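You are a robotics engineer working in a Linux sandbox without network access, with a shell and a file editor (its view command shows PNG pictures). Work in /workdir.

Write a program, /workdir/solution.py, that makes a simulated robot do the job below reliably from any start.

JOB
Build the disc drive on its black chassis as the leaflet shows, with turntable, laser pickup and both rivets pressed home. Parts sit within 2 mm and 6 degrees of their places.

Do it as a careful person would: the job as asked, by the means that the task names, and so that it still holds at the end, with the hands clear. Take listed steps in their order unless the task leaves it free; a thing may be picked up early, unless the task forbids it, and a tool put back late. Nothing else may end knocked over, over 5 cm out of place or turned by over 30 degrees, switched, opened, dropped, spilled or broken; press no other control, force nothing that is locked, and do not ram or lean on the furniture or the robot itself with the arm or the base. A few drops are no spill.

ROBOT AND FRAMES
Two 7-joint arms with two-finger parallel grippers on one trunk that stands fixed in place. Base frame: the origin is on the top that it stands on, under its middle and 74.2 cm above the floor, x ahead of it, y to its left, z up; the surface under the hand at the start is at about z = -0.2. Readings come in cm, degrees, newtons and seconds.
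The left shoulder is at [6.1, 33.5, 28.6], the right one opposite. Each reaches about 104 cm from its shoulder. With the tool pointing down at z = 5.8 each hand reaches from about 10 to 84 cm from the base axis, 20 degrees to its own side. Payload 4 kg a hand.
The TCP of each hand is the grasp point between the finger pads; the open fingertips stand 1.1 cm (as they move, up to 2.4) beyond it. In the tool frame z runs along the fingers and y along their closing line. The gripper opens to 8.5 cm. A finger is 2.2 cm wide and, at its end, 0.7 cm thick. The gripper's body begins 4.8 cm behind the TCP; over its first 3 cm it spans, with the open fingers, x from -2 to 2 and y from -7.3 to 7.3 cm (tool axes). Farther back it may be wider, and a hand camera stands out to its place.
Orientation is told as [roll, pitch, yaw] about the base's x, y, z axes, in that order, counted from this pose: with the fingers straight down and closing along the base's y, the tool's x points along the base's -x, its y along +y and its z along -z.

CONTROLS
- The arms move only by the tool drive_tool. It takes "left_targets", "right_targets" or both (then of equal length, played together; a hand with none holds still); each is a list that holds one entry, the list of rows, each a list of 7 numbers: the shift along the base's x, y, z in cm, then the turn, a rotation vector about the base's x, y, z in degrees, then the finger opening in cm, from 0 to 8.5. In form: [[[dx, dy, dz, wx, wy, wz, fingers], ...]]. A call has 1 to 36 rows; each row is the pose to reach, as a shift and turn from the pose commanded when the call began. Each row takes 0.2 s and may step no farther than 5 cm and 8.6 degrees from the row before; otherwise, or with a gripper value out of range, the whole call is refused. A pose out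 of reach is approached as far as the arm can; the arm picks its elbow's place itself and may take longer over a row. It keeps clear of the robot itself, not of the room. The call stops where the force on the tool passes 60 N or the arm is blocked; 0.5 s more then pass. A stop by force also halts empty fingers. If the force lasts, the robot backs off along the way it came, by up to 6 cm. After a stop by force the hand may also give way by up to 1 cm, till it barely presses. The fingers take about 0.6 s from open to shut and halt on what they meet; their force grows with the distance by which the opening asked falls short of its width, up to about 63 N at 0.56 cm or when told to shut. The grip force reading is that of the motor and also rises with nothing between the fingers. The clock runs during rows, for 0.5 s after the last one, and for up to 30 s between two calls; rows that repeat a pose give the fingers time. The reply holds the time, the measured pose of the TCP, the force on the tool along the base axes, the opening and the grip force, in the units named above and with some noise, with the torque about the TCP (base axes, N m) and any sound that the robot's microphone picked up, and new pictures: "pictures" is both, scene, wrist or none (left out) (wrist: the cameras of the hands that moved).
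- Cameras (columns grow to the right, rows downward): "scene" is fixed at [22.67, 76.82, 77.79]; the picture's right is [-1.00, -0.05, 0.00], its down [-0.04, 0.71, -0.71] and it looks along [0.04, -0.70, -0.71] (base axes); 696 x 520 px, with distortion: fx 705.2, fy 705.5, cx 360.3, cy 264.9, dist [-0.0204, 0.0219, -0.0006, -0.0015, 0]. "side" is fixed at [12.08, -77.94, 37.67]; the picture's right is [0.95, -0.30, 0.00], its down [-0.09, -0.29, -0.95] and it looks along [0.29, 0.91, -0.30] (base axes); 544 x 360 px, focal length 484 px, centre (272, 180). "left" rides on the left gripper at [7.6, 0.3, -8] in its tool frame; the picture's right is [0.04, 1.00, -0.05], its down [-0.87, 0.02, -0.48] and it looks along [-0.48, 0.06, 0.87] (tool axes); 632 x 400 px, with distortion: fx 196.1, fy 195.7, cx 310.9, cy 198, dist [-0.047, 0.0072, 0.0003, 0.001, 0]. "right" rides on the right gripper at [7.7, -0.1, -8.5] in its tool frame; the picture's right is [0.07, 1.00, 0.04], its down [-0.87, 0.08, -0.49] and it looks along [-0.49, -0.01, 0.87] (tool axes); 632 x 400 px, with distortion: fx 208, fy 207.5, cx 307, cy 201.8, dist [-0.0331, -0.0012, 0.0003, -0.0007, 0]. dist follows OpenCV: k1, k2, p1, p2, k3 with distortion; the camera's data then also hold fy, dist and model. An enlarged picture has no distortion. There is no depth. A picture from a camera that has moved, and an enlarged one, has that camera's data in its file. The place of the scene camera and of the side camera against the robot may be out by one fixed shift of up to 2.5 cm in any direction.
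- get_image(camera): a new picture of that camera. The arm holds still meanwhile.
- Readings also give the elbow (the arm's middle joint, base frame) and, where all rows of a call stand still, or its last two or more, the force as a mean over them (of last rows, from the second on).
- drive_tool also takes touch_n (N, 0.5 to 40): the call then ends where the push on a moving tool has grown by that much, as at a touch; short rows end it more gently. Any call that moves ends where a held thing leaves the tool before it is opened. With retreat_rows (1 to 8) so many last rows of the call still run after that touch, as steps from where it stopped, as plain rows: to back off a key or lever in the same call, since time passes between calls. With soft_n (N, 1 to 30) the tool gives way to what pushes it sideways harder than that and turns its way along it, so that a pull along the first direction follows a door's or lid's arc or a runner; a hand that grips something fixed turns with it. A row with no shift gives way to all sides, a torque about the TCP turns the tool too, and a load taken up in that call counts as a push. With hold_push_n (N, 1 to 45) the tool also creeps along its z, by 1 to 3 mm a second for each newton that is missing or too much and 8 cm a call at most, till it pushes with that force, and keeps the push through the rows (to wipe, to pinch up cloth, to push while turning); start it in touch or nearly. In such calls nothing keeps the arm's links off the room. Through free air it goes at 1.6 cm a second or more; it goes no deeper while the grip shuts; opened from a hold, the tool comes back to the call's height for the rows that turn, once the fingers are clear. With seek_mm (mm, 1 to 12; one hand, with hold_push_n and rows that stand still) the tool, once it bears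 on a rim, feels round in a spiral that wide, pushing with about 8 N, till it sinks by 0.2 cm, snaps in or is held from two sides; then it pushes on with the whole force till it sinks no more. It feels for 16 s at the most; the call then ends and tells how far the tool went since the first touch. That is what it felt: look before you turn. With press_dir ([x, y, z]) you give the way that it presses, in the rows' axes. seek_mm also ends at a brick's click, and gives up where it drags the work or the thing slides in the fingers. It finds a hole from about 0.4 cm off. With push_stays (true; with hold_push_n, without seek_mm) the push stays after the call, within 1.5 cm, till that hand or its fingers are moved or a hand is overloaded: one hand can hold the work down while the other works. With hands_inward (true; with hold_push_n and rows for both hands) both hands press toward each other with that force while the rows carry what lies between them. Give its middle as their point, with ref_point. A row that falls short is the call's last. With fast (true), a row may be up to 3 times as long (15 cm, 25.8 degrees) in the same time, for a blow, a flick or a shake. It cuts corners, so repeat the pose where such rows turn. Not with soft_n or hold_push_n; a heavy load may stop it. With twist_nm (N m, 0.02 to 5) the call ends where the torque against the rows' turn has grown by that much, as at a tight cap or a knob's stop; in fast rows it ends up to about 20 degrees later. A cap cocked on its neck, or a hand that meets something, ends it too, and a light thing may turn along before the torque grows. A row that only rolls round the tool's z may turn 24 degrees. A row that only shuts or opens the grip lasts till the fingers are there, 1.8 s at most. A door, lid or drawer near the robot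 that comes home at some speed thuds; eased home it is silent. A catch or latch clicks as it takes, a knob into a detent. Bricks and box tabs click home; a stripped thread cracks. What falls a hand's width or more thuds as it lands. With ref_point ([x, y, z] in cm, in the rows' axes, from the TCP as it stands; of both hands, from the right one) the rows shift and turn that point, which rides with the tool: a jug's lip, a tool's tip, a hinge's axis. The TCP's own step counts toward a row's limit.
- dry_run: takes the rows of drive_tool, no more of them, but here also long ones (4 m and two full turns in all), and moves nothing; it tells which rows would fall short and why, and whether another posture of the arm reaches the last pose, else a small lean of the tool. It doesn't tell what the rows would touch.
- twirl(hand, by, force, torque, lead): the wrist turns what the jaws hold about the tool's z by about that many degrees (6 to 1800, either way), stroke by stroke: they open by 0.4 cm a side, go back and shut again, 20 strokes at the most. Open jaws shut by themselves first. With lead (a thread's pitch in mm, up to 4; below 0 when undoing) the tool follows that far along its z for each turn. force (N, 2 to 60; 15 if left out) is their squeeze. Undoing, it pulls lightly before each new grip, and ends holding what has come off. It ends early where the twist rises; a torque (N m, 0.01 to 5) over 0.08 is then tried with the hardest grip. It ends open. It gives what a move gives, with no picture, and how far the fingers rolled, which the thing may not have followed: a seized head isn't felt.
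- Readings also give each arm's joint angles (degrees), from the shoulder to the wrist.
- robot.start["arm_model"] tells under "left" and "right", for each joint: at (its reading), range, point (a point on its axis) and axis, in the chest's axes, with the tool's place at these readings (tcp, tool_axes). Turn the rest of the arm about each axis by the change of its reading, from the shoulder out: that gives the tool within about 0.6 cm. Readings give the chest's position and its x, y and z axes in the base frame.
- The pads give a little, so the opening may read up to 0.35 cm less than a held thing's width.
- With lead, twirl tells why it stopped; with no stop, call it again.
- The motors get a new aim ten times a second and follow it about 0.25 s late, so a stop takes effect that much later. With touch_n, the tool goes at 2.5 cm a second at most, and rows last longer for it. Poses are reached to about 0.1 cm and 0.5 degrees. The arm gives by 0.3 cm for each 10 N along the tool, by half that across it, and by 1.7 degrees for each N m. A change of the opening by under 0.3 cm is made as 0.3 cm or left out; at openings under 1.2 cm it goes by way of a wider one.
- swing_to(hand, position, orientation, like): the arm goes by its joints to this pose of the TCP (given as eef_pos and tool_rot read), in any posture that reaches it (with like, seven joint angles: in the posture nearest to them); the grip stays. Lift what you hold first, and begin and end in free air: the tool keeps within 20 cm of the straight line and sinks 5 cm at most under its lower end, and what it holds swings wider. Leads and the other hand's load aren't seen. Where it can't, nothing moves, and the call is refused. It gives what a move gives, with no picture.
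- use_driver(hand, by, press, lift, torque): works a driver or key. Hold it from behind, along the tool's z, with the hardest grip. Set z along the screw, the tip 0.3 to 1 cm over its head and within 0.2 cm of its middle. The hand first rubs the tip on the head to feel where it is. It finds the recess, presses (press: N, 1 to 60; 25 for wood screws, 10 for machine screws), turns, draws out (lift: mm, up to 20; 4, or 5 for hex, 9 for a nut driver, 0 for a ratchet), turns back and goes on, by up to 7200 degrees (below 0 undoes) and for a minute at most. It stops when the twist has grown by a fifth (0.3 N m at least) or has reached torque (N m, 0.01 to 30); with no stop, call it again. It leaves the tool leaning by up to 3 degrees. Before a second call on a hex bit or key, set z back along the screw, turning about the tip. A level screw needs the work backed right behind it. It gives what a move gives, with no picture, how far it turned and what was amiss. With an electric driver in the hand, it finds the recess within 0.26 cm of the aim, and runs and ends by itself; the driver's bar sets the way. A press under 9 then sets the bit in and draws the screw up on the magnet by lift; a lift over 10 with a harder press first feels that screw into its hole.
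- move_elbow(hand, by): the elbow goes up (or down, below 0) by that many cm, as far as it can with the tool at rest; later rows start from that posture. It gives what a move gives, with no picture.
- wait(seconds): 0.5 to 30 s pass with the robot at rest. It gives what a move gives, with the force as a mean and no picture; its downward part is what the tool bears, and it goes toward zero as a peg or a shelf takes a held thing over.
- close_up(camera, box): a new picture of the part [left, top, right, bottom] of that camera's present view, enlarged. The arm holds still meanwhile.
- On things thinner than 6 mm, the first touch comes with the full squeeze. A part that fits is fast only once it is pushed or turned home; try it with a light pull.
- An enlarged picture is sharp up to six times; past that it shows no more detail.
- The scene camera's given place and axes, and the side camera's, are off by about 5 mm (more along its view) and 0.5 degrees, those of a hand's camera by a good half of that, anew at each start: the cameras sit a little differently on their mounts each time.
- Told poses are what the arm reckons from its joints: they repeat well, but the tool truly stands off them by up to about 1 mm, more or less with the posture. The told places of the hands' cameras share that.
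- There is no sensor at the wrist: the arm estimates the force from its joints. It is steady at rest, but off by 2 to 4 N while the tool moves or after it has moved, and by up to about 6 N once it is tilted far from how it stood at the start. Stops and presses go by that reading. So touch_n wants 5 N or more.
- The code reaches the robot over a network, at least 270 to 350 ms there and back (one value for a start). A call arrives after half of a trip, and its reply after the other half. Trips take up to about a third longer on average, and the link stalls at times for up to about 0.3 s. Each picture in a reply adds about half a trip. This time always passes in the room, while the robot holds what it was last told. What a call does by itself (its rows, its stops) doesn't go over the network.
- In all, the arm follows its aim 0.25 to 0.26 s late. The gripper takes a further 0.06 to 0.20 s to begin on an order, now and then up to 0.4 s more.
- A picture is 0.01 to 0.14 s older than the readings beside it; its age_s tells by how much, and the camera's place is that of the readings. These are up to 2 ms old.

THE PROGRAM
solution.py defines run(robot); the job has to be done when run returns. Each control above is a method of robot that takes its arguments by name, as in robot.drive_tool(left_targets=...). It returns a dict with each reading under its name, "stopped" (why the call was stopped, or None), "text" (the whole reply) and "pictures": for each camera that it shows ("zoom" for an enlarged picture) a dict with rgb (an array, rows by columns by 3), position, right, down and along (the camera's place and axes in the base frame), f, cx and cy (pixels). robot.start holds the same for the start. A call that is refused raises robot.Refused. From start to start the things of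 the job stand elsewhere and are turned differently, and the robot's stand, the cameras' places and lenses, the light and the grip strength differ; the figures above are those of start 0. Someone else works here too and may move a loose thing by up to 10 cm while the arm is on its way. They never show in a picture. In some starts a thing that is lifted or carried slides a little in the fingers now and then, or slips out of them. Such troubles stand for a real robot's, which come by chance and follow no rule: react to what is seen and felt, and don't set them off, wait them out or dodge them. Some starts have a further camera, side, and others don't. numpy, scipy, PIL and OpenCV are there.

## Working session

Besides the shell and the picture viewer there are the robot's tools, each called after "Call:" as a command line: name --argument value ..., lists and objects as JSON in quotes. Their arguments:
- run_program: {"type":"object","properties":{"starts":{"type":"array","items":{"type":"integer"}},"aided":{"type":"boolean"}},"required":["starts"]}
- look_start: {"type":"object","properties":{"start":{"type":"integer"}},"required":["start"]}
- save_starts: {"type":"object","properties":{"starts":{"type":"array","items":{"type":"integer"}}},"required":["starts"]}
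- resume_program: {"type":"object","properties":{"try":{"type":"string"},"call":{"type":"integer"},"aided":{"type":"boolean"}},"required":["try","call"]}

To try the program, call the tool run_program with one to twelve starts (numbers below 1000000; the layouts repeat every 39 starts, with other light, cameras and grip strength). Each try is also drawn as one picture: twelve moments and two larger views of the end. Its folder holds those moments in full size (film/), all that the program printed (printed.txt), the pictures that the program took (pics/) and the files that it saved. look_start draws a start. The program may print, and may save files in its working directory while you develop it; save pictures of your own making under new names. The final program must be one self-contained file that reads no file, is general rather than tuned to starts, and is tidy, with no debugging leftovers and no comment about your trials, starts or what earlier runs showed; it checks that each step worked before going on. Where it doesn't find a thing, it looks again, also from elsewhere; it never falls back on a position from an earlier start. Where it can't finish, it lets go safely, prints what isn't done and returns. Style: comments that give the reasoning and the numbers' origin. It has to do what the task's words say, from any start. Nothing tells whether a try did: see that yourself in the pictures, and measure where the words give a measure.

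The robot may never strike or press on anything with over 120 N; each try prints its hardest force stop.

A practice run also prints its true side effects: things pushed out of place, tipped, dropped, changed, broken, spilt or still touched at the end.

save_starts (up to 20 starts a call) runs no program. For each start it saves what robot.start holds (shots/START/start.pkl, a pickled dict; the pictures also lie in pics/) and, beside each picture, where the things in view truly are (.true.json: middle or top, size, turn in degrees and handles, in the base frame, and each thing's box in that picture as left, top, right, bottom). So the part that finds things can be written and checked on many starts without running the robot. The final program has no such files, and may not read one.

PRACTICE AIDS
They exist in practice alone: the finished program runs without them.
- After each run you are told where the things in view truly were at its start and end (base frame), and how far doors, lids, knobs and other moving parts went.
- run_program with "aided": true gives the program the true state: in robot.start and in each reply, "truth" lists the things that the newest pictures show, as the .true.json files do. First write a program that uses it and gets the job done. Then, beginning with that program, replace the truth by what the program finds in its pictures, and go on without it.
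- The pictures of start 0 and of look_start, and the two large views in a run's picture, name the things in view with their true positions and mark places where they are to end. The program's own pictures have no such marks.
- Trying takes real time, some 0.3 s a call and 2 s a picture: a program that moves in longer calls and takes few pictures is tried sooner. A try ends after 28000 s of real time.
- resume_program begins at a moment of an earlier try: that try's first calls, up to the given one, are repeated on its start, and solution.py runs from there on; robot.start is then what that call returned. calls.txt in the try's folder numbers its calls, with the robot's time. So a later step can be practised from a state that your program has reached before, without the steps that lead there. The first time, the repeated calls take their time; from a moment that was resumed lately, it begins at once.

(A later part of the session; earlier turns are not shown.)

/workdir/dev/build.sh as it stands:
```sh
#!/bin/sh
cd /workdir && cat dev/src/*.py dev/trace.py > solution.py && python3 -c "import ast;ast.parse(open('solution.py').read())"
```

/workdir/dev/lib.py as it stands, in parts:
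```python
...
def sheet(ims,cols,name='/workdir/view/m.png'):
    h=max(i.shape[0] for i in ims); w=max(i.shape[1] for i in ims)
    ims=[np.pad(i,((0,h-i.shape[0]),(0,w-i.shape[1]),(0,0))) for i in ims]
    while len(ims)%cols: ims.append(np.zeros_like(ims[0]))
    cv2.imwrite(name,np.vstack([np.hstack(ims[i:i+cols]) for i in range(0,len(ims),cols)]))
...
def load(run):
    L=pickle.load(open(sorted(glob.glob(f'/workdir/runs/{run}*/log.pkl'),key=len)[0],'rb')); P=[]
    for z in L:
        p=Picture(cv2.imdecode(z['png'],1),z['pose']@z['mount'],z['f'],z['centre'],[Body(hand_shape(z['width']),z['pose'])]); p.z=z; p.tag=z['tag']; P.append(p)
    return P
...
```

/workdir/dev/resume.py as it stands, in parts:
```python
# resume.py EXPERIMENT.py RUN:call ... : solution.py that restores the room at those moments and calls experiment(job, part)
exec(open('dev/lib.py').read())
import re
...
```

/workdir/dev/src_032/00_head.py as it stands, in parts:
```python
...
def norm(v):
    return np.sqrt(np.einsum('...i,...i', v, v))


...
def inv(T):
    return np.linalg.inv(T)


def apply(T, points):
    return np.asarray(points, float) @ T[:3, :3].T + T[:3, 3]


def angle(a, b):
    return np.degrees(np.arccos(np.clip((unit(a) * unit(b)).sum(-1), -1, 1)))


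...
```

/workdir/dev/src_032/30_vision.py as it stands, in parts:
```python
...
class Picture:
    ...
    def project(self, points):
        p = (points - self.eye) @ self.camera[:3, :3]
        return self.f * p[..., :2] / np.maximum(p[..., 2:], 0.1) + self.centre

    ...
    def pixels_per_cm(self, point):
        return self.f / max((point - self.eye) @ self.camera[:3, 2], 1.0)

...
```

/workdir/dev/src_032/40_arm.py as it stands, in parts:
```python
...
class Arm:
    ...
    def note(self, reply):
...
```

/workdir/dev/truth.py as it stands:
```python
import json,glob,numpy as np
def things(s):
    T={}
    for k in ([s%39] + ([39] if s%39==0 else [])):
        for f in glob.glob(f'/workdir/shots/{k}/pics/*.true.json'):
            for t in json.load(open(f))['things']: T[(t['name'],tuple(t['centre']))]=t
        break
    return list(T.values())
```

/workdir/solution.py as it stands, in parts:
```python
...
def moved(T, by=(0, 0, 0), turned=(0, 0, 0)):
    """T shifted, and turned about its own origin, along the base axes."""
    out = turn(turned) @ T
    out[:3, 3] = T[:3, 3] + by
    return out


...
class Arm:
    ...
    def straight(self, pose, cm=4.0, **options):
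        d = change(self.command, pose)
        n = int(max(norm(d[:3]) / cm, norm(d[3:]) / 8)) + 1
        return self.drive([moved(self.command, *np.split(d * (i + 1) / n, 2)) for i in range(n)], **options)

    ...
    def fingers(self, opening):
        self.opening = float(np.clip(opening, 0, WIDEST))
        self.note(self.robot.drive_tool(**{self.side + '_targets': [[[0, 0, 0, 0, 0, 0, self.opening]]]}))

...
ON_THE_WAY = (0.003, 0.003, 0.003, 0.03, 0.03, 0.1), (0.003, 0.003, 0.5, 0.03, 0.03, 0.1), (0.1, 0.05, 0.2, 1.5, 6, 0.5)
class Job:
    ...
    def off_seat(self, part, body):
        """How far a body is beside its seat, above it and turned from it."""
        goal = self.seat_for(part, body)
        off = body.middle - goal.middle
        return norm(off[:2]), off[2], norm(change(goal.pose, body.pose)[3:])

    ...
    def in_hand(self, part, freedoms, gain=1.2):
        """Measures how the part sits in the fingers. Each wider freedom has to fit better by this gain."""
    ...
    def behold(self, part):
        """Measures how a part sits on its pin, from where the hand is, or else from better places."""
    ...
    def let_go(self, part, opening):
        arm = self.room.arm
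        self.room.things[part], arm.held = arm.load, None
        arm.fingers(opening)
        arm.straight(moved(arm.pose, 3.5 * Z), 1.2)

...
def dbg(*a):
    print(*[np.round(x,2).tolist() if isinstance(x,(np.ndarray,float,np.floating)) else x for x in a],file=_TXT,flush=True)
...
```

View /workdir/view/m.png

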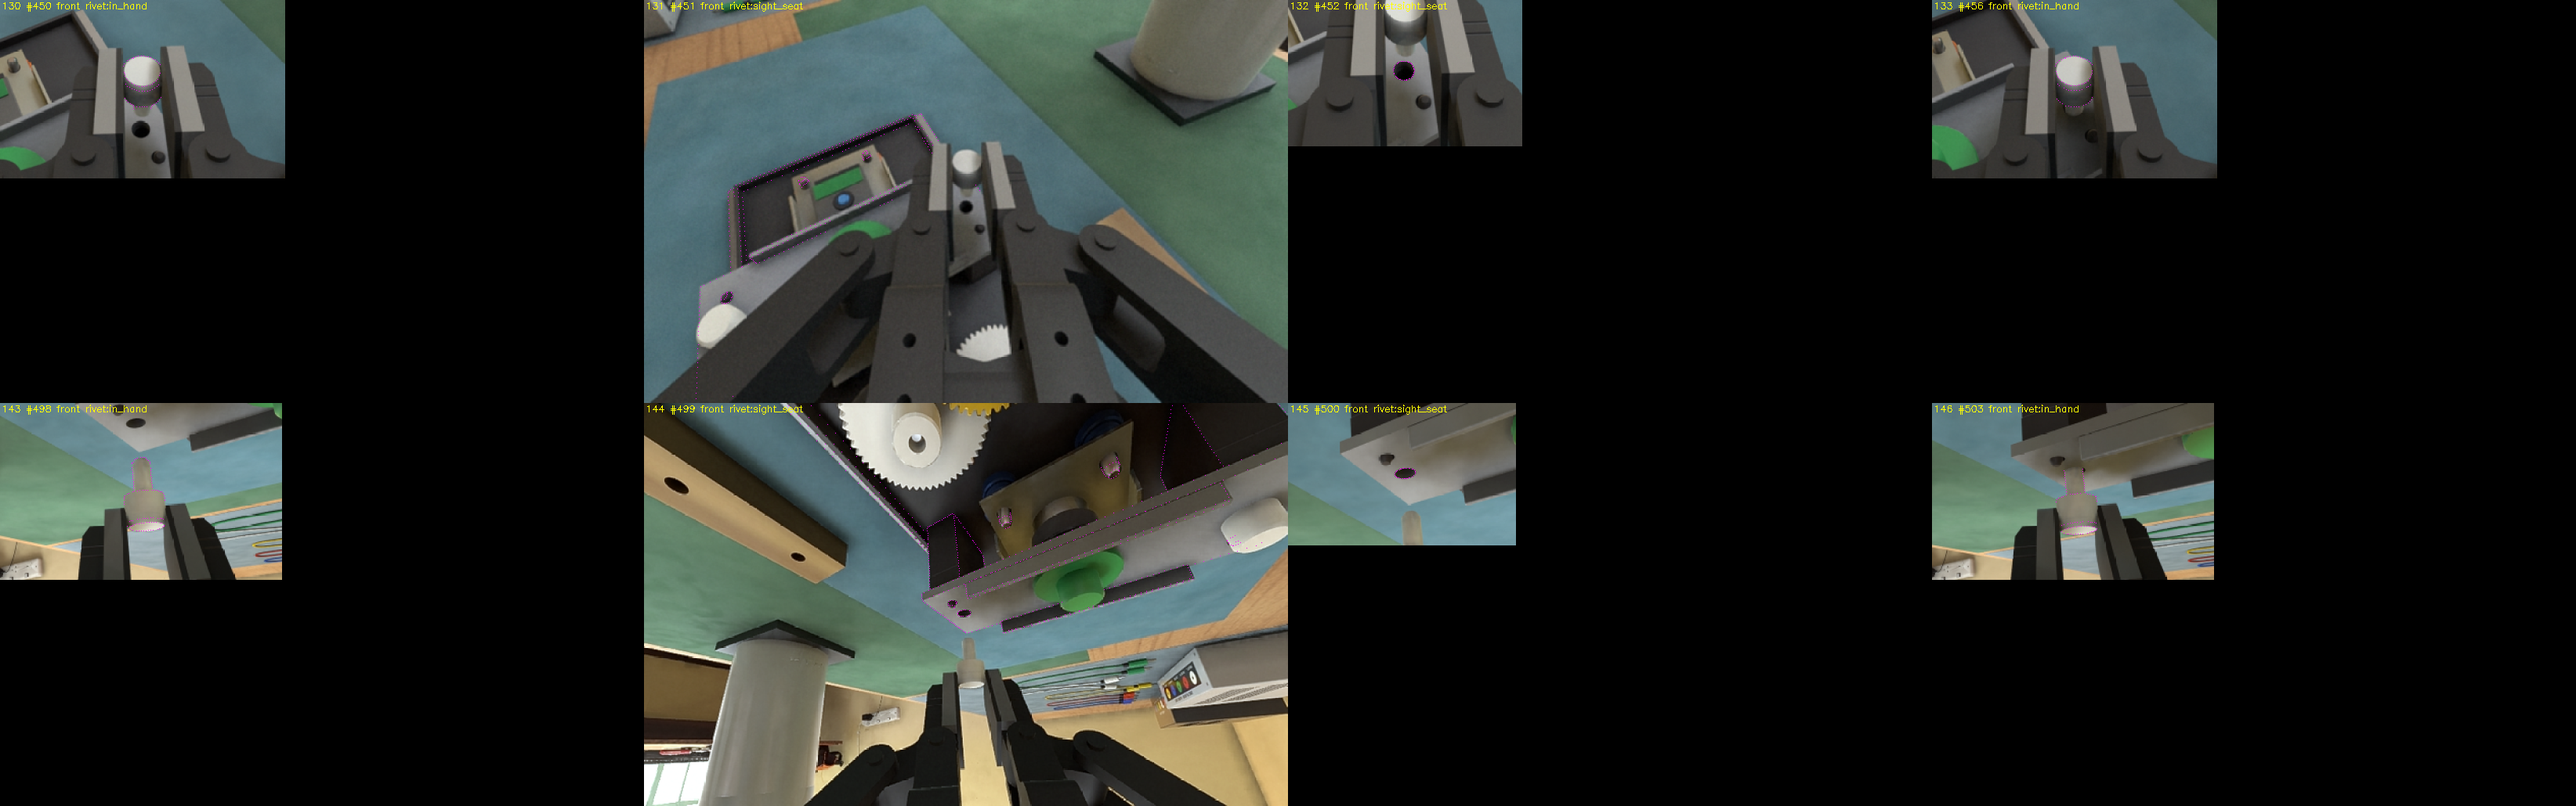

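```bash
cd /workdir && cat > dev/riv2 <<'E'
#!/bin/sh
for r in /workdir/runs/$1*; do /workdir/dev/lg $(basename $r) | awk -v s=$(basename $r | cut -c10-) '/^==/{d=($0~/rivet/); if(d)printf "\n%s %s%s ",s,substr($2,1,1),$NF} d&&/^plan True/{printf "%s%d ",substr($4,1,1),$6} d&&/^gripped/{g=$4} d&&/^half/{printf "g%d h%s ",g,$3} d&&/^asked/{printf "%s:%d ",$2,$3} d&&/^behold/{printf "b%s ",($2>0.42?$7:"-")} d&&/^touched/{printf "t%s ",$4} d&&/^pressed/{printf "P%s ",$NF} d&&/heard/{printf "H "}'; done; echo
E
chmod +x dev/riv2; for b in 031 032 033; do dev/riv2 $b; done | grep ' h' | cut -c1-130
```

```text
165 r0 r77 g17 h1 0.56:14 0.32:16 b0.43 t0.7 H P39 b-0.06 
165 f0 l71 g17 h0.9 0.83:7 0.51:7 b0.5 t0.64 H P32 b0.02 
171 r0 l35 g18 h0.85 0.72:1 0.71:5 0.7:7 b0.66 t0.53 H P22 b-0.07 
171 f0 l77 g17 h0.8 0.45:4 0.24:6 b0.06 t0.24 H P12 b-0.01 
172 r0 l72 g19 h0.97 0.87:6 0.57:7 b0.65 t0.84 H P32 b-0.01 
172 f0 r71 g19 h0.96 0.82:6 0.49:5 b0.54 t0.73 H P32 b-0.07 
173 r1 l65 g23 h0.91 0.88:6 0.58:7 b0.61 t0.84 H P32 b0.07 
173 f0 l36 g21 h1 0.81:5 0.79:10 0.79:14 0.78:18 b0.81 t0.96 H P32 b-0.12 
174 r0 r78 g18 h1.05 g18 h0.95 0.79:12 0.55:12 b0.51 t0.82 H P39 b0.02 
174 f0 r71 g17 h0.85 0.73:8 0.56:9 b0.5 t0.79 H P32 b-0.06 
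177 r0 r77 g19 h0.9 0.77:5 0.63:6 b0.65 t0.58 H P22 b-0.07 
177 f0 r23 g19 h1.03 0.67:6 b0.74 t0.77 H P22 b-0.05 
178 r0 r78 g18 h0.73 0.57:2 b0.52 t0.51 H P12 b-0.03 
178 f0 r78 g19 h0.74 0.51:4 0.4:6 b0.39 H t0.14 P12 b-0.03 
181 r0 r65 g39 h0.97 0.75:5 0.6:6 b0.65 t0.71 H P22 b0.03 
181 f0 l71 g35 h0.94 0.64:3 b0.6 t0.68 H P22 b0.03 
182 r0 l77 g26 h0.72 0.5:2 0.39:4 b0.39 H t0.18 P12 b-0.09 
182 f0 l71 g26 h0.77 0.57:1 b0.63 t0.58 H P12 b-0.08 
183 r0 l78 g26 h0.9 0.63:3 b0.51 t0.69 H P32 b-0.05 
183 f0 l78 g42 h0.88 0.79:7 0.57:9 b0.46 t0.67 H P32 b0.02 
184 r0 l72 g29 h0.83 0.66:2 b0.64 t0.5 H P12 b0.01 
184 f0 l78 g40 h0.79 0.46:5 b0.43 H t0.05 P12 b-0.03 
161 r0 r71 g40 h0.78 0.62:5 b0.68 t0.68 H P22 b-0.14 
161 f0 r71 g31 h0.75 0.69:4 0.58:7 b0.47 t0.58 H P22 b-0.04 
175 r0 l77 g17 h0.92 0.87:7 0.59:9 b0.49 t0.75 H P32 b-0.09 
175 f0 l78 g18 h0.89 0.81:5 0.57:6 b0.54 t0.72 H P22 b-0.07 
176 r0 l78 g34 h0.88 0.6:7 0.58:10 0.48:13 b0.4 t0.56 H P22 b-0.04 
176 f0 l72 g34 h0.89 0.79:5 0.61:7 b0.65 t0.71 H P32 b-0.1 
180 r0 l72 g27 h0.85 0.68:10 0.67:11 0.65:15 0.59:16 b0.54 t0.64 H P39 b-0.07 
180 f0 r71 g24 h0.86 0.67:9 0.62:12 b0.69 t0.79 H P32 b-0.07 
187 r0 r77 g15 h0.98 0.64:7 0.6:9 0.51:14 0.49:16 b0.49 t0.61 H P32 b-0.12 
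187 f0 r54 g19 h0.94 0.76:6 0.61:8 b0.67 t0.78 H P32 b-0.2 
188 r0 r66 g24 h0.75 0.71:6 0.63:9 b0.64 t0.72 H P22 b0 
188 f0 l72 g26 h0.88 0.73:5 0.61:7 b0.73 t0.75 H P22 b0.09 
189 r0 l72 g23 h0.83 0.66:3 0.61:4 b- b0.66 t0.63 H P22 b-0.13 
189 f0 l77 g23 h0.8 0.77:5 0.53:6 b0.41 t0.63 H P22 b-0.03 
191 r0 r77 g38 h0.85 0.72:5 0.6:6 b0.48 t0.72 H P32 b-0.1 
191 f0 l71 g41 h0.9 0.74:6 0.64:8 b0.62 t0.69 H P32 b-0.1 
192 r0 r23 g32 h0.76 0.65:2 b0.65 t0.58 H P12 b-0.02 
192 f0 l59 g30 h0.9 0.86:6 0.56:5 b0.48 t0.65 H P32 b-0.04 
193 r0 r78 g18 h0.84 0.47:7 0.15:6 b0.09 H t0.08 P12 b-0.12 
193 f1 l78 g23 h1.31 g23 h0.89 0.7:3 b0.64 t0.62 H P12 b-0.03 
194 r0 l78 g21 h0.98 0.92:7 0.58:10 b0.52 t0.66 H P39 b-0.08 
194 f0 r72 g25 h0.87 0.62:5 b0.62 t0.77 H P22 b0.03 
195 r1 l71 g15 h1 0.83:4 0.6:5 b0.58 t0.82 H P22 b-0.01 
195 f0 r29 g16 h0.95 0.8:4 0.7:8 b0.72 t0.66 H P22 b-0.06 
196 r0 r77 g35 h0.9 0.64:12 0.56:17 b0.45 t0.65 H P32 b-0.09 
196 f0 r78 g30 h0.98 0.69:5 0.66:8 0.59:10 b0.52 t0.67 H P32 b-0.05 
197 r0 r77 g17 h0.72 0.5:5 0.39:5 b0.47 t0.51 H P12 b-0.08 
197 f0 l77 g20 h0.73 0.63:2 b0.68 t0.54 H P12 b0 
198 r0 l78 g31 h0.69 0.56:4 0.44:7 b0.45 t0.48 H P12 b-0.07 
198 f0 r77 g30 h0.66 0.53:4 0.43:6 b0.39 t0.57 H P12 b0.05 
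199 r0 r72 g15 h0.96 0.91:8 0.67:10 0.66:14 0.61:15 b0.4 t0.71 H P32 b0.12 
199 f0 r77 g16 h0.87 0.62:10 0.53:15 0.45:19 b0.25 t0.55 H P32 b0.12 
206 r0 l77 g18 h1.03 0.68:8 0.64:11 b0.57 t0.73 H P32 b0.07 
206 f0 r78 g19 h0.97 0.66:8 0.54:13 0.5:15 0.43:16 b0.57 t0.63 H P32 b-0.04 
208 r0 r78 g20 h0.92 0.67:8 0.63:11 b0.45 t0.8 H P32 b0.04 
208 f0 l71 g22 h0.9 0.71:9 0.6:11 b0.56 t0.73 H P32 b-0.11 
218 r0 l65 g34 h0.82 0.73:8 0.58:7 b0.54 t0.84 H P32 b-0.18 
218 f0 l77 g32 h0.9 0.85:7 0.64:9 b0.49 t0.82 H P32 b-0.14 
224 r0 r77 g20 h0.78 0.62:7 0.5:9 0.36:9 b0.49 t0.67 H P22 b0.05 
224 f0 l77 g21 h1.04 0.87:7 0.55:6 b0.56 t0.83 H P32 b0 
225 r0 l71 g28 h0.8 0.67:4 0.55:6 b0.45 t0.61 H P22 b0.02 
225 f0 r77 g27 h0.72 0.67:4 0.59:6 b0.51 t0.64 H P22 b0.05 
229 r0 l71 g21 h0.94 0.66:8 b0.55 t0.89 H P32 b0.01 
229 f0 l71 g20 h0.87 0.85:8 0.74:11 0.59:11 b- b- b- 
229 f1 r41 g7 h0.98 0.54:11 0.24:11 b- b- b- 
229 f4 l17 g21 h1.18 g21 h1.15 g21 h1.4 
229 f5 l72 g20 h0.87 0.84:6 0.74:9 0.6:10 b- b- b- 
229 f6 l78 g20 h0.96 0.84:7 0.41:8 b- 
229 f7 r35 g7 h0.9 0.79:10 0.75:15 0.74:21 b1.11 b1.21 b1.31 
```

```bash
cd /workdir && ls runs/033_start229 runs/033_start229/film | head -40; cat > /tmp/b.py <<'E'
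exec(open('dev/lib.py').read())
P=load('033_start229')
ims=[]
hole=np.array([31.13,-25.5,5.46])
for i,p in enumerate(P):
    if p.z['n']<395: continue
    d=norm(p.eye-hole)
    if apply(inv(p.camera),hole)[2]<3: continue
    u=p.project(hole); k=p.pixels_per_cm(hole); r=1.9*k
    h,w=p.rgb.shape[:2]
    if k>24 and r*.5<u[0]<w-r*.5 and r*.5<u[1]<h-r*.5:
        im=cv2.resize(cv2.getRectSubPix(np.ascontiguousarray(p.rgb[...,::-1]),(int(2*r),int(2*r)),tuple(map(float,u))),(220,220),interpolation=cv2.INTER_CUBIC)
        im=(255*(im/255.)**0.7).astype(np.uint8)
        cv2.putText(im,'%d #%d %.0f'%(i,p.z['n'],angle(p.eye-hole,Z)),(2,11),0,0.4,(0,255,255),1); ims.append(im)
print(len(ims)); sheet(ims[:56],8)
E
OMP_NUM_THREADS=1 python /tmp/b.py; dev/seg 033_start229 'clamp bridge 0' 'front rivet 0' 200 | grep -v '^scan.*\[\]$\|^hint'
```

```text
runs/033_start229:
calls.txt
film
film.png
log.pkl
log.txt
pics
printed.txt
solution.py

runs/033_start229/film:
00_0s.png
01_40s.png
02_101s.png
03_155s.png
04_221s.png
05_358s.png
06_507s.png
07_779s.png
08_911s.png
09_1078s.png
10_1326s.png
11_1520s.png
69
== clamp bridge 0
i(0.86 0.89 356.67) i(0.85 0.88 661.65) lies [27.33 -46.74 0.27] 0 0.89
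plan True 9.28 left 30 30.02 0.0 #347
before grip 0.78 0.88 267.92 [-0.05 0.02 0.03 -0.02 -0.02 0.01]
  #354 l [27.35 -46.44 2.51] [0.1 30 76.4] F [0 0.2 1.5] w 5.32 0.1  
gripped 4.34 4.31 20.0
h(0.75 [0 0.01 0.04 -0.030) h(0.77 [0 0.01 0.05 -0.46-0.59) h(0.62 [0 0 0 00) h(0.62 [0 0 0 00) h(0.62 [0 0 0 0.34-0.25)   #365 l [36.05 -24.95 7.87] [0.2 29.9 -174] F [0.4 0.3 1.2] w 4.31 19.9  
asked 0.05 1.5
down [-0.01 0.04 0.05 -0.08 0.06 0.12] entry 0.59 lift 0.0
load 1.5
behold 0.6 0.65 148.2 [0.02 0.01 0.02 -0.79 -0.44 0.15] #367
== disc clamper 0
i(0.71 0.89 131.11) i(0.71 0.87 259.27) lies [35.92 -0.28 0.74] 0 0.89
plan True 4.02 left 0 0.03 0.0 #371
before grip 0.69 0.84 118.35 [-0.03 0.02 0.01 -0.02 -0.05 0]
  #376 l [35.92 -0.28 3.28] [-0.1 0 168.8] F [-1 1.1 1.3] w 2.52 0.1  
gripped 1.58 1.57 18.0
h(0.55 [-0.04 -0.05 0.01 -0.01-0.03) h(0.59 [0 -0.06 -0.07 -0.75-3.24) h(0.53 [0 0 0 -0.010) h(0.55 [0 0 0.01 00) h(0.58 [0 -0.06 0.03 -1.71-0.13)   #388 l [36.19 -24.95 8.46] [-0.4 0.3 102.2] F [0.3 
asked 0.04 -0.5
down [-0.04 0.03 0.04 -0.08 -0.52 -0.02] entry 0.62 lift 0.0
load -0.5
behold 0.56 0.72 67.16 [-0.01 -0.01 -0.16 0.48 -0.07 0] #390
== rear rivet 0
i(0.65 0.74 38.3) i(0.7 0.82 119.81) lies [31.37 -10.77 0.43] 87.55 0.93
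plan True 20.04 left 15.55 71.99 0.54 #396
before grip 0.7 0.88 62.84 [-0.01 0.05 0.03 0.07 -0.02 0.23]
  #401 l [31.06 -12.26 2.58] [-0.1 -15.4 77.4] F [1.5 1 2.5] w 2.24 0.1  
gripped 1.28 1.29 21.4
h(0.38 [0.07 0.02 -0.03 0.03-0.01) h(0.42 [0.07 0.06 0.02 2.29-0.51) h(0.6 [0 0 0 0.01-0.01) h(0.62 [0 0 0.02 0.01-0.01) h(0.64 [-0.03 0.03 -0.03 1.90.3) hole 0.98 45.11 [0.02 0 0] 26.99
  #412 l [41.53 -22.5 8.01] [-1.5 72.6 81.5] F [-2.5 3.3 7.8] w 1.23 20.9  
swayed [-0.03 -0.02 1 -0.33 0.02 -0.08]
h(0.59 [0 0 0 0.01-0.01) h(0.59 [0 0 0.01 0.01-0.01) h(0.66 [-0.01 0.03 -0.06 2.06-0.05) half 0.08 0.94 1.78 #412
  #414 l {'touch_n': 14} [41.55 -22.53 7.67] [-1.4 72.7 81.5] F [-3.9 3.7 10.2] w 1.23 20.9  
asked 0.66 8.4
down [-0.01 -0.05 0.66 -0.43 0.07 -0.18] entry 1.28 lift 0.54
load 8.4
load 4.1
load 1.9
behold 0.67 0.95 21.65 [0 0 0.55 4.04 -0.84 0] #418
  #426 l [41.38 -24.37 9.68] [0 0 80.9] F [0 0.7 2.2] w 0 17 TOUCH 
touched [0.04 0 0.89 -0.06 -0.03 0]
  #427 l PUSH [41.34 -24.28 9.62] [-0.3 0.3 80.9] F [0.1 1.9 11.3] w 0 10.7  
  #428 l PUSH [41.31 -24.21 9.45] [-0.7 0.8 80.8] F [0.2 1.8 21] w 0 11.4  
  #429 l PUSH [41.29 -24.18 9.02] [-1.3 1.4 80.8] F [2.8 -0.3 29.6] w 0 10.7  {'heard': 'snap'}
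pressed [-0.05 0.19 0.23 -1.65 -1.09 -0.08] 32
behold 0.68 0.92 50.5 [-0.01 0 0.01 -1.06 -1 0] #431
```

View /workdir/view/m.png

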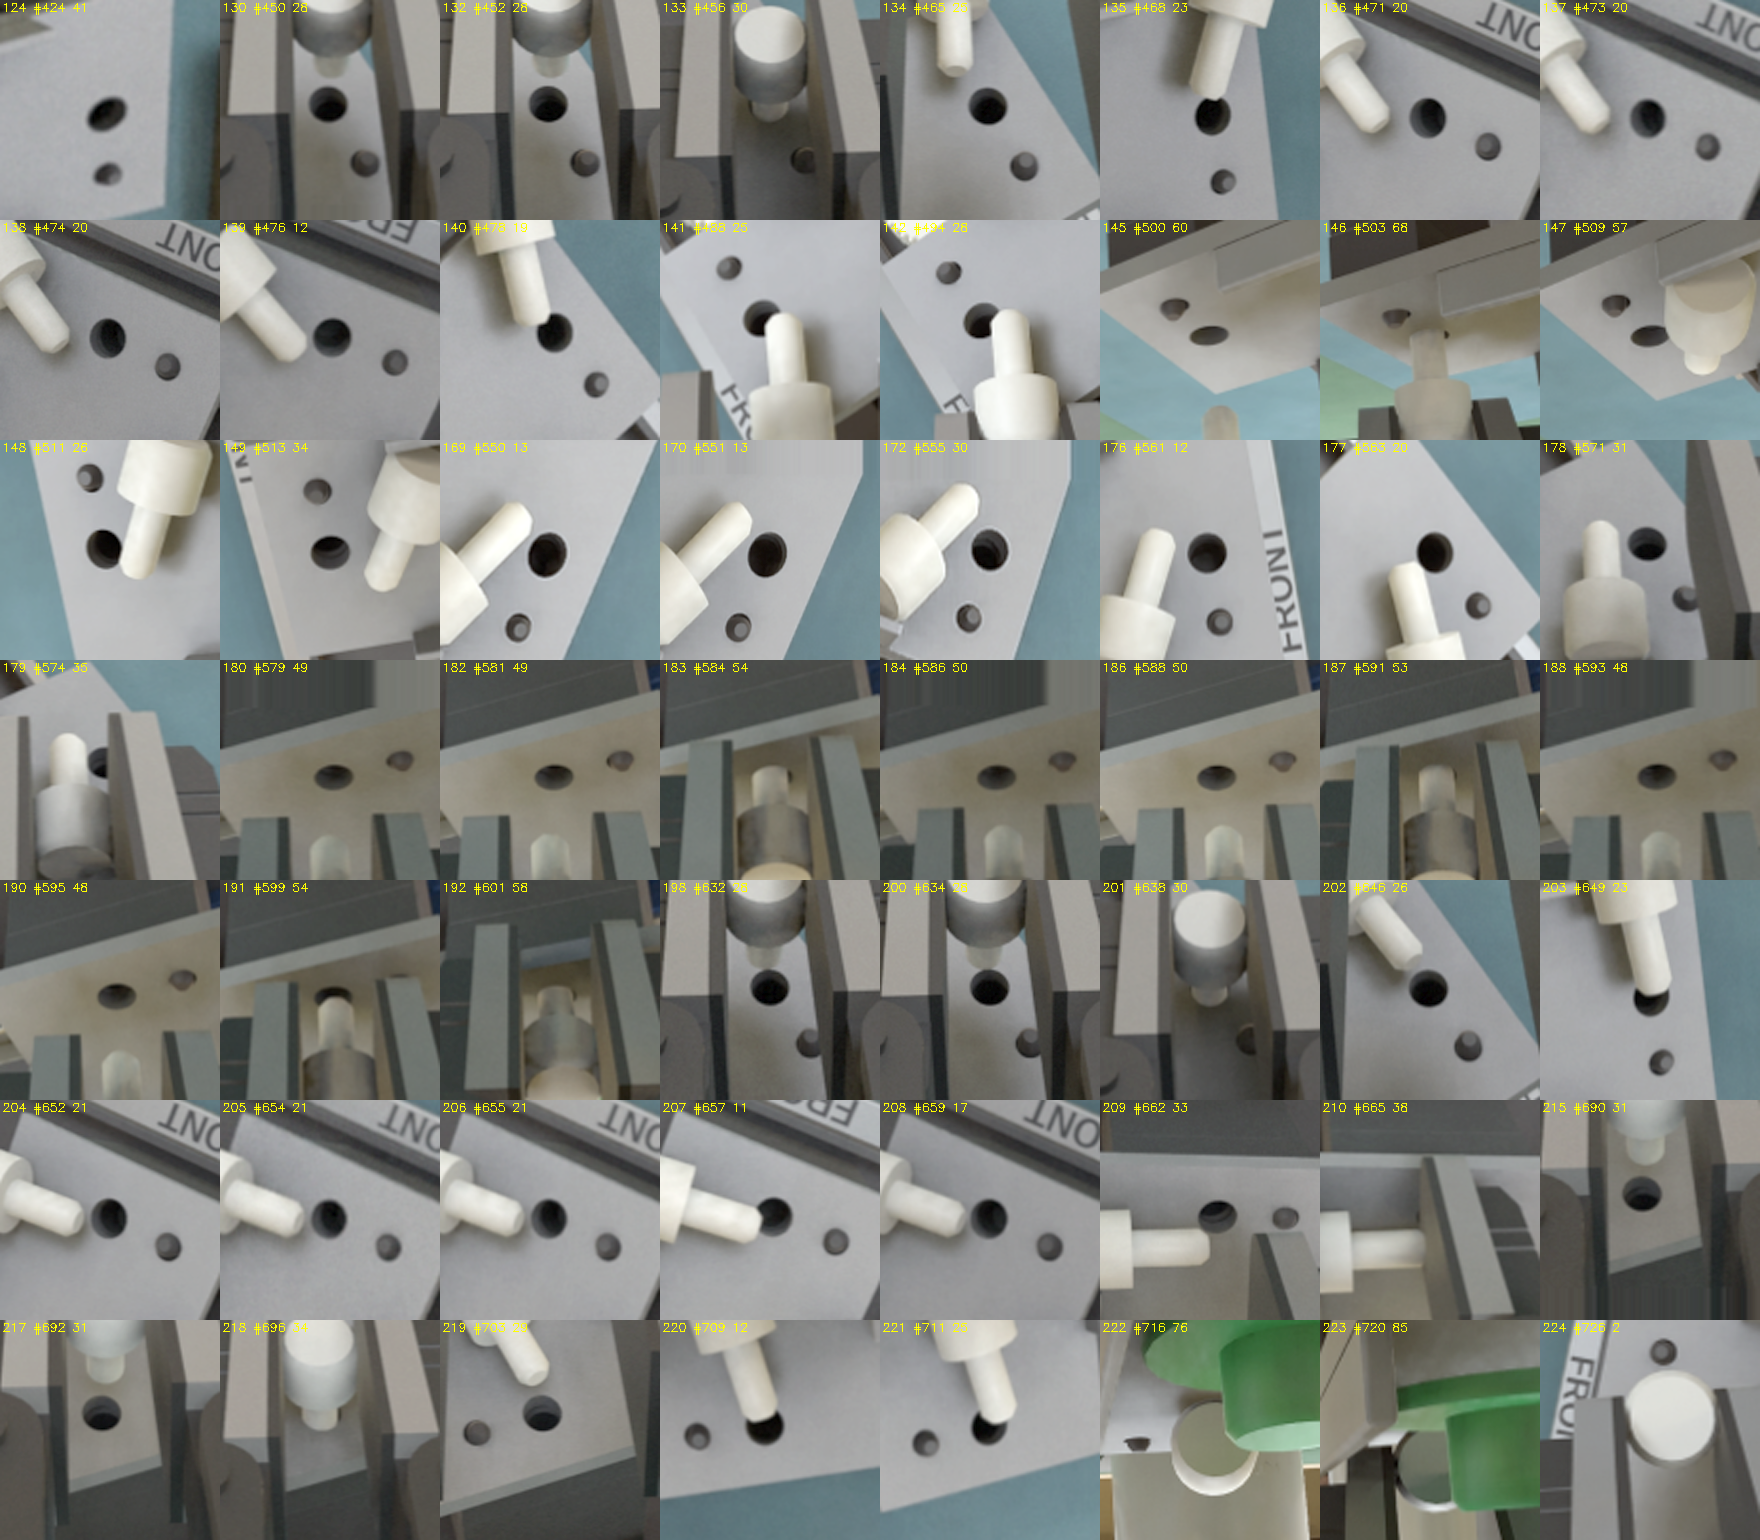

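```bash
cd /workdir && cat dev/resume.py; ls dev/*.py | tr '\n' ' '; ls -t dev/exp* /tmp/exp* 2>/dev/null | head -3; for r in runs/033_*; do echo $r $(grep -a '^gripped' $r/log.txt | awk '{printf "%s/%s ",$2,$4}'); done
```

```text
# resume.py EXPERIMENT.py RUN:call ... : solution.py that restores the room at those moments and calls experiment(job, part)
exec(open('dev/lib.py').read())
import re
S={}
for a in sys.argv[2:]:
    run,call=a.split(':'); call=int(call); L=[z for z in pickle.load(open(f'runs/{run}/log.pkl','rb'))]; txt=open(f'runs/{run}/log.txt',errors='ignore').read()
    clock=[float(l.split()[1]) for l in open(f'runs/{run}/calls.txt') if l.split() and l.split()[0]==str(call)][0]
    B=[z for z in L if z['n']<=call]; ch=[z for z in B if ('refit' in z['tag'] or 'sight_seat' in z['tag'] and len(z['px'][0])>150)][-1]['bodies'][0]
    h=[z for z in B if 'in_hand' in z['tag']][-1]; sides={}; gains={}; side=None
    for l in txt.split('\n'):
        m=re.match(r'  #(\d+) \S+ ([lr]) ',l)
        if m: side=m.group(2); n=int(m.group(1)); 
        if m and n<=call: act=side
        if l.startswith('lay_out'): gains[side]=eval(l[l.rindex('['):])
    S[clock]=dict(ch=ch[0].tolist(),size=float(ch[1]),held=(inv(h['pose'])@h['bodies'][0][0]).tolist(),part=B[-1]['tag'].split(':')[0],side=act,gains=gains,mounts={z['side'][0]:z['mount'].tolist() for z in L})
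os.system('sh dev/build.sh')
open('solution.py','a').write('\n_S=%r\n'%S+open(sys.argv[1]).read()+'''
def _run(robot):
    s=_S[min(_S,key=lambda c:abs(c-robot.start['clock']))]; room=Room(robot)
    for a in room.arms:
        a.mount=np.array(s['mounts'][a.side[0]]); a.gains=np.array(s['gains'][a.side[0]]); a.opening=a.width
    arm=room.arm=room.arms[s['side']=='l']; lay_out(room,Body(CHASSIS,np.array(s['ch']),s['size']))
    room.things['leaflet']=Body(LEAFLET_BULK,behind_board(room)@shift((5,0,0)))
    job=Job(room); part=[p for p in PARTS if p.name==s['part']][0]; _TAG[0]=part.name
    for p in PARTS[:PARTS.index(part)]:
        job.survey.loose.remove(p); room.things[p]=job.seat(p)
        if p.shape is BRIDGE: room.things['chassis']=Body(CHASSIS.joined(room.things.pop(p).shape,p.seat),room.things['chassis'].pose,s['size'])
    if arm.holding: arm.held=Body(part.shape,np.array(s['held']),s['size']); arm.opening=s['size']*1.6-0.12 if part.soft else arm.width-0.4
    job.picked=part; experiment(job,part)
''')
dev/cal.py dev/chz.py dev/crop.py dev/det.py dev/detsum.py dev/holefit.py dev/holes.py dev/holeview.py dev/joints.py dev/kin0.py dev/lib.py dev/logmont.py dev/mc.py dev/mont.py dev/near.py dev/parshapes.py dev/pics.py dev/plantest.py dev/presses.py dev/resume.py dev/rivaim.py dev/rv.py dev/rvc.py dev/rvf.py dev/rvv.py dev/shapefit.py dev/sub.py dev/sum.py dev/t.py dev/t2.py dev/trace.py dev/truth.py dev/x1.py dev/x2.py dev/x_fd.py dev/x_ins.py dev/x_jam.py dev/x_look.py dev/x_tru.py dev/x_unl.py dev/xlib.py runs/033_start195 1.72/16.2 1.51/19.2 1.51/16.4 1.72/2.6 1.72/0.9 1.72/3.8 1.72/1.3 1.72/3.7 1.72/0.8 1.72/3.8 6.14/16.6 3.02/16.4 3.23/18.5 4.74/18.8 1.72/16.8 1.4/17.4 1.4/15.9 1.4/16.8
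runs/033_start196 1.52/31.4 1.33/29.1 1.33/30.3 1.52/1.5 1.52/2.0 1.52/1.8 1.52/3.1 5.42/31.1 2.66/32.2 2.28/31.6 2.85/32.6 4.18/31.0 1.52/23.2 1.24/36.9 1.24/35.7 1.24/30.4
runs/033_start197 1.59/18.0 1.39/16.3 1.39/17.3 1.59/2.7 1.59/0.2 1.59/3.6 1.59/2.6 1.59/2.6 5.67/16.5 2.78/16.4 2.98/20.6 4.38/16.1 1.59/16.9 1.29/17.9 1.29/18.5 1.29/20.6
runs/033_start198 1.61/33.3 1.41/27.6 1.41/33.0 1.61/0.5 1.61/4.5 1.61/1.9 1.61/1.2 1.61/5.8 1.61/1.9 1.61/1.2 1.61/5.1 1.61/2.0 5.72/34.0 2.81/33.6 2.41/33.5 4.42/32.8 1.61/25.2 1.31/31.3 1.31/31.1 1.31/30.6 1.31/30.1
runs/033_start199 1.5/18.1 1.31/19.3 1.31/18.2 1.5/0.5 1.5/1.8 1.5/1.3 1.5/2.2 1.5/0.5 1.5/1.4 1.5/1.0 1.5/3.3 1.5/1.9 1.5/1.0 1.5/2.2 5.34/17.9 2.63/17.3 2.25/17.8 4.13/18.0 1.5/18.3 1.22/15.6 1.22/16.8 1.22/16.6
runs/033_start201 1.6/31.9 1.4/29.1 1.4/33.5 1.6/0.1 1.6/5.7 1.6/0.6 1.6/4.8 1.6/4.0 1.6/4.2 5.7/33.5 2.8/32.9 3.0/34.2 4.4/32.6 1.6/32.1 1.3/34.1
runs/033_start206 1.61/19.5 1.41/20.3 1.41/19.2 1.61/1.1 1.61/3.1 1.61/1.3 1.61/3.3 1.61/2.5 1.61/1.2 1.61/2.9 1.61/0.3 1.61/2.8 1.61/2.3 5.74/21.1 2.82/20.7 2.42/20.1 4.43/20.2 1.61/17.0 1.31/18.0 2.32/20.4 1.31/19.4
runs/033_start208 1.5/23.0 1.31/23.8 1.31/24.1 1.5/1.4 1.5/1.2 1.5/2.9 1.5/0.6 1.5/2.9 1.5/3.9 5.35/23.2 2.63/22.5 2.81/23.7 2.81/23.9 4.13/24.2 1.5/18.6 1.22/22.8 1.22/20.0 1.22/22.1
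runs/033_start218 1.54/25.4 1.34/28.3 1.34/22.1 1.54/2.9 1.54/0.3 1.54/4.1 1.54/0.3 1.54/5.1 1.54/1.5 5.47/23.8 2.69/24.4 2.88/25.1 2.3/25.5 4.22/22.4 1.54/20.8 1.25/34.7 1.25/35.1 1.25/32.9
runs/033_start224 1.61/22.1 1.41/16.9 1.41/19.7 1.61/0.8 1.61/2.9 1.61/0.5 1.61/1.7 1.61/1.2 1.61/2.4 1.61/1.1 1.61/2.5 1.61/0.0 1.61/1.4 5.73/23.4 5.73/22.8 5.73/22.7 2.82/18.3 2.82/18.1 2.82/21.9 2.41/21.5 4.42/22.4 1.61/22.1 1.31/20.8 1.31/20.9 1.31/21.9
runs/033_start225 1.53/34.5 1.34/32.1 1.34/25.2 1.53/0.6 1.53/3.8 1.53/1.1 1.53/3.6 1.53/1.9 1.53/3.3 1.53/2.9 1.53/1.8 5.46/32.4 2.68/31.2 2.3/32.1 4.21/31.7 1.53/32.0 1.24/30.4 1.24/28.5 1.24/28.9 1.24/27.7
runs/033_start229 1.58/20.8 1.38/18.7 1.38/20.6 1.58/1.7 1.58/0.8 1.58/0.8 1.58/1.3 1.58/3.1 1.58/0.2 1.58/1.1 1.58/1.7 1.58/0.9 1.58/0.7 1.58/1.6 1.58/1.0 1.58/1.4 5.62/20.5 2.76/20.1 2.37/20.4 4.34/20.0 1.58/18.0 1.28/21.4 1.28/5.4 1.28/20.6 1.28/5.9 1.28/7.9 1.28/21.0 1.28/20.4 2.27/19.6 1.28/5.6 1.28/20.7 1.28/7.7 1.28/4.9 1.28/0.0 1.28/0.1
```

```bash
cd /workdir && cat > dev/x_grip.py <<'E'
def experiment(job, part):
    room=job.room; arm=room.arm
    t0=arm.robot.start['clock']
    first = t0 == min(_S) or abs(t0-min(_S))<3
    def meas():
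        job.in_hand(part, ON_THE_WAY[:2], gain=1); dbg('OFF', *job.off_seat(part, arm.load))
    meas()
    if first:
        arm.fingers(0); meas()
        for i in range(9):
            arm.straight(moved(arm.command,-0.1*Z),0.1); meas()
    else:
        for i in range(7):
            arm.straight(moved(arm.command,0.07*Z),0.1); meas()
            if arm.force[2]<0.5: break
        job.let_go(part,2.2)
        try: job.behold(part)
        except Trouble as t: dbg(t)
E
OMP_NUM_THREADS=1 python dev/resume.py dev/x_grip.py 033_start229:456 033_start229:503 && tail -c 300 solution.py
```

```text
E: room.things['chassis']=Body(CHASSIS.joined(room.things.pop(p).shape,p.seat),room.things['chassis'].pose,s['size'])
    if arm.holding: arm.held=Body(part.shape,np.array(s['held']),s['size']); arm.opening=s['size']*1.6-0.12 if part.soft else arm.width-0.4
    job.picked=part; experiment(job,part)
```

Call:
resume_program --try "033_start229" --call 456

```text
start 229: the program ran to its end; ended at 836 s after 23 calls; force stops 0; side effects: drive bridge is still touched; drive rivet1 is still touched; picture: runs/034_start229/film.png
truly, at the start (base frame, cm): rubber damper middle [25.0, 5.1, -0.2], turned 82.0 degrees; rubber damper middle [17.1, -1.1, -0.2], turned -101.0 degrees; rubber damper middle [16.1, 4.0, -0.2], turned 130.0 degrees; rubber damper middle [38.0, 5.6, -0.2], turned -172.0 degrees; motor frame middle [45.0, -42.6, 0.8], turned -24.0 degrees; large gear middle [46.2, 3.7, 0.9], turned -74.0 degrees; double gear middle [47.6, -9.4, 1.1], turned -115.0 degrees; belt pulley middle [23.4, -12.7, 1.0], turned 97.0 degrees; clamp bridge middle [27.2, -46.6, 0.5], turned 166.0 degrees; disc clamper middle [35.8, -0.2, 0.9], turned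 -91.0 degrees; laser pickup middle [24.2, -34.8, 0.6], turned 175.0 degrees; disc turntable middle [35.5, -52.5, 0.6], turned -110.0 degrees; push rivet middle [31.4, -10.7, 0.6], turned 77.0 degrees; push rivet middle [29.5, -7.1, 0.6], turned 64.0 degrees; disc drive leaflet middle [62.0, -22.3, 12.0], turned -84.0 degrees; drive chassis middle [36.2, -24.9, 2.9], turned -84.0 degrees
truly, at the end (base frame, cm): rubber damper middle [34.0, -23.3, 1.8], turned 64.0 degrees; rubber damper middle [38.0, -22.9, 1.8], turned -64.0 degrees; rubber damper middle [34.9, -32.3, 1.8], turned -161.0 degrees; motor frame middle [36.5, -27.6, 3.4], turned -84.0 degrees; large gear middle [32.3, -19.2, 2.1], turned -74.0 degrees; double gear middle [35.1, -17.7, 2.3], turned -124.0 degrees; belt pulley middle [37.9, -18.6, 3.0], turned 107.0 degrees; clamp bridge middle [36.2, -24.9, 5.8], turned -84.0 degrees; disc clamper middle [36.2, -24.9, 5.9], turned -157.0 degrees; laser pickup middle [36.6, -29.2, 4.1], turned -84.0 degrees; disc turntable middle [36.2, -24.9, 4.1], turned -89.0 degrees; push rivet middle [41.3, -24.4, 5.5], turned 91.0 degrees; push rivet middle [31.1, -25.6, 6.4], turned 79.0 degrees; drive chassis middle [36.2, -24.9, 2.9], turned -84.0 degrees; teal job board middle [35.2, -25.0, 0.3], turned -84.0 degrees; disc drive leaflet middle [62.0, -22.3, 12.0], turned -84.0 degrees
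```

```bash
cd /workdir && dev/lg 034_start229 | grep -av "^in hand" | sed "s/ q \[[^]]*\]//" | cut -c1-170
```

```text
lay_out [36.22 -25.07 -0.22] -84.29 0.99 [-0.12 -0.01 0.24 -0.1 0.12 -0.07] [1.06 1.01 1]
OFF 0.09 0.91 1.2
  #4 820/1098s l drive 1  [31.86 -23.59 7.84] [0.3 72.3 69.1] F [-1.3 3.7 7.5] w 1.23 21.3  
OFF 0.09 0.91 1.2
  #6 822/1104s l drive 1  [31.87 -23.59 7.82] [0.3 72.4 69] F [-2 3.2 8.3] w 1.23 20.6  
OFF 0.08 0.9 1.05
  #8 824/1110s l drive 1  [31.89 -23.6 7.79] [0.2 72.5 68.9] F [-1.7 3.4 9.7] w 1.23 20.7  
OFF 0.08 0.86 0.96
  #10 825/1116s l drive 1  [31.87 -23.62 7.77] [0.1 72.5 68.9] F [-1.1 4.2 10.1] w 1.23 20.1  
OFF 0.14 0.86 1.01
  #12 827/1122s l drive 1  [31.88 -23.65 7.74] [0.2 72.6 68.9] F [-1.8 3.8 11.3] w 1.23 21.3  
OFF 0.15 0.82 0.89
  #14 828/1128s l drive 1  [31.86 -23.65 7.64] [-0.2 72.7 68.6] F [-1.3 2.7 11.9] w 1.23 21.1  
OFF 0.17 0.86 0.83
  #16 830/1134s l drive 1  [31.86 -23.73 7.53] [0.1 72.7 68.8] F [-2.4 3.6 12.1] w 1.23 21.2  
OFF 0.23 0.86 0.82
  #18 832/1144s l drive 1  [31.85 -23.71 7.44] [-0.1 72.8 68.6] F [-2.5 2.1 12.3] w 1.23 21  
OFF 0.23 0.88 0.81
  #20 833/1152s l drive 1  [31.85 -23.75 7.38] [-0.3 72.8 68.5] F [-1.9 2.5 12.8] w 1.23 20.6  
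OFF 0.24 0.83 0.84
  #22 835/1161s l drive 1  [31.85 -23.74 7.37] [-0.3 72.9 68.4] F [-2.5 2.1 13.6] w 1.23 20.8  
OFF 0.23 0.83 0.74
```

```bash
cd /workdir; cat > dev/x_grip.py <<'E'
def experiment(job, part):
    room=job.room; arm=room.arm
    def meas(t):
        job.in_hand(part, ON_THE_WAY[1:2], gain=1); dbg('OFF',t, *job.off_seat(part, arm.load))
    meas('start')
    for i in range(8):
        arm.straight(moved(arm.command,0.1*Z),0.1); meas('up')
        if job.off_seat(part, arm.load)[1]>1.22: break
    for k in range(5):
        arm.fingers(2.2); arm.note(arm.robot.wait(seconds=1)); meas('open')
        arm.fingers(0.88); meas('shut')
        arm.straight(moved(arm.command,-0.08*(k+1)*Z),0.1); meas('down')
E
OMP_NUM_THREADS=1 python dev/resume.py dev/x_grip.py 033_start229:456
```

```text
(no output)
```

Call:
resume_program --try "033_start229" --call 456

```text
start 229: the program ran to its end; ended at 887 s after 52 calls; force stops 0; side effects: drive bridge is still touched; drive rivet1 is still touched; picture: runs/035_start229/film.png
truly, at the start (base frame, cm): rubber damper middle [25.0, 5.1, -0.2], turned 82.0 degrees; rubber damper middle [17.1, -1.1, -0.2], turned -101.0 degrees; rubber damper middle [16.1, 4.0, -0.2], turned 130.0 degrees; rubber damper middle [38.0, 5.6, -0.2], turned -172.0 degrees; motor frame middle [45.0, -42.6, 0.8], turned -24.0 degrees; large gear middle [46.2, 3.7, 0.9], turned -74.0 degrees; double gear middle [47.6, -9.4, 1.1], turned -115.0 degrees; belt pulley middle [23.4, -12.7, 1.0], turned 97.0 degrees; clamp bridge middle [27.2, -46.6, 0.5], turned 166.0 degrees; disc clamper middle [35.8, -0.2, 0.9], turned -91.0 degrees; laser pickup middle [24.2, -34.8, 0.6], turned 175.0 degrees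; disc turntable middle [35.5, -52.5, 0.6], turned -110.0 degrees; push rivet middle [31.4, -10.7, 0.6], turned 77.0 degrees; push rivet middle [29.5, -7.1, 0.6], turned 64.0 degrees; disc drive leaflet middle [62.0, -22.3, 12.0], turned -84.0 degrees; drive chassis middle [36.2, -24.9, 2.9], turned -84.0 degrees
truly, at the end (base frame, cm): rubber damper middle [34.0, -23.3, 1.8], turned 64.0 degrees; rubber damper middle [34.9, -32.3, 1.8], turned -161.0 degrees; rubber damper middle [38.9, -32.0, 1.8], turned -39.0 degrees; motor frame middle [36.5, -27.6, 3.4], turned -84.0 degrees; large gear middle [32.3, -19.2, 2.1], turned -74.0 degrees; double gear middle [35.1, -17.7, 2.3], turned -124.0 degrees; belt pulley middle [37.9, -18.6, 3.0], turned 107.0 degrees; clamp bridge middle [36.2, -24.9, 5.8], turned -84.0 degrees; disc clamper middle [36.2, -24.9, 5.9], turned -157.0 degrees; laser pickup middle [36.6, -29.2, 4.1], turned -84.0 degrees; disc turntable middle [36.2, -24.9, 4.1], turned -89.0 degrees; push rivet middle [41.3, -24.4, 5.5], turned 91.0 degrees; push rivet middle [31.1, -25.5, 6.5], turned 81.0 degrees; drive chassis middle [36.2, -24.9, 2.9], turned -84.0 degrees; teal job board middle [35.2, -25.0, 0.3], turned -84.0 degrees; disc drive leaflet middle [62.0, -22.3, 12.0], turned -84.0 degrees
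```

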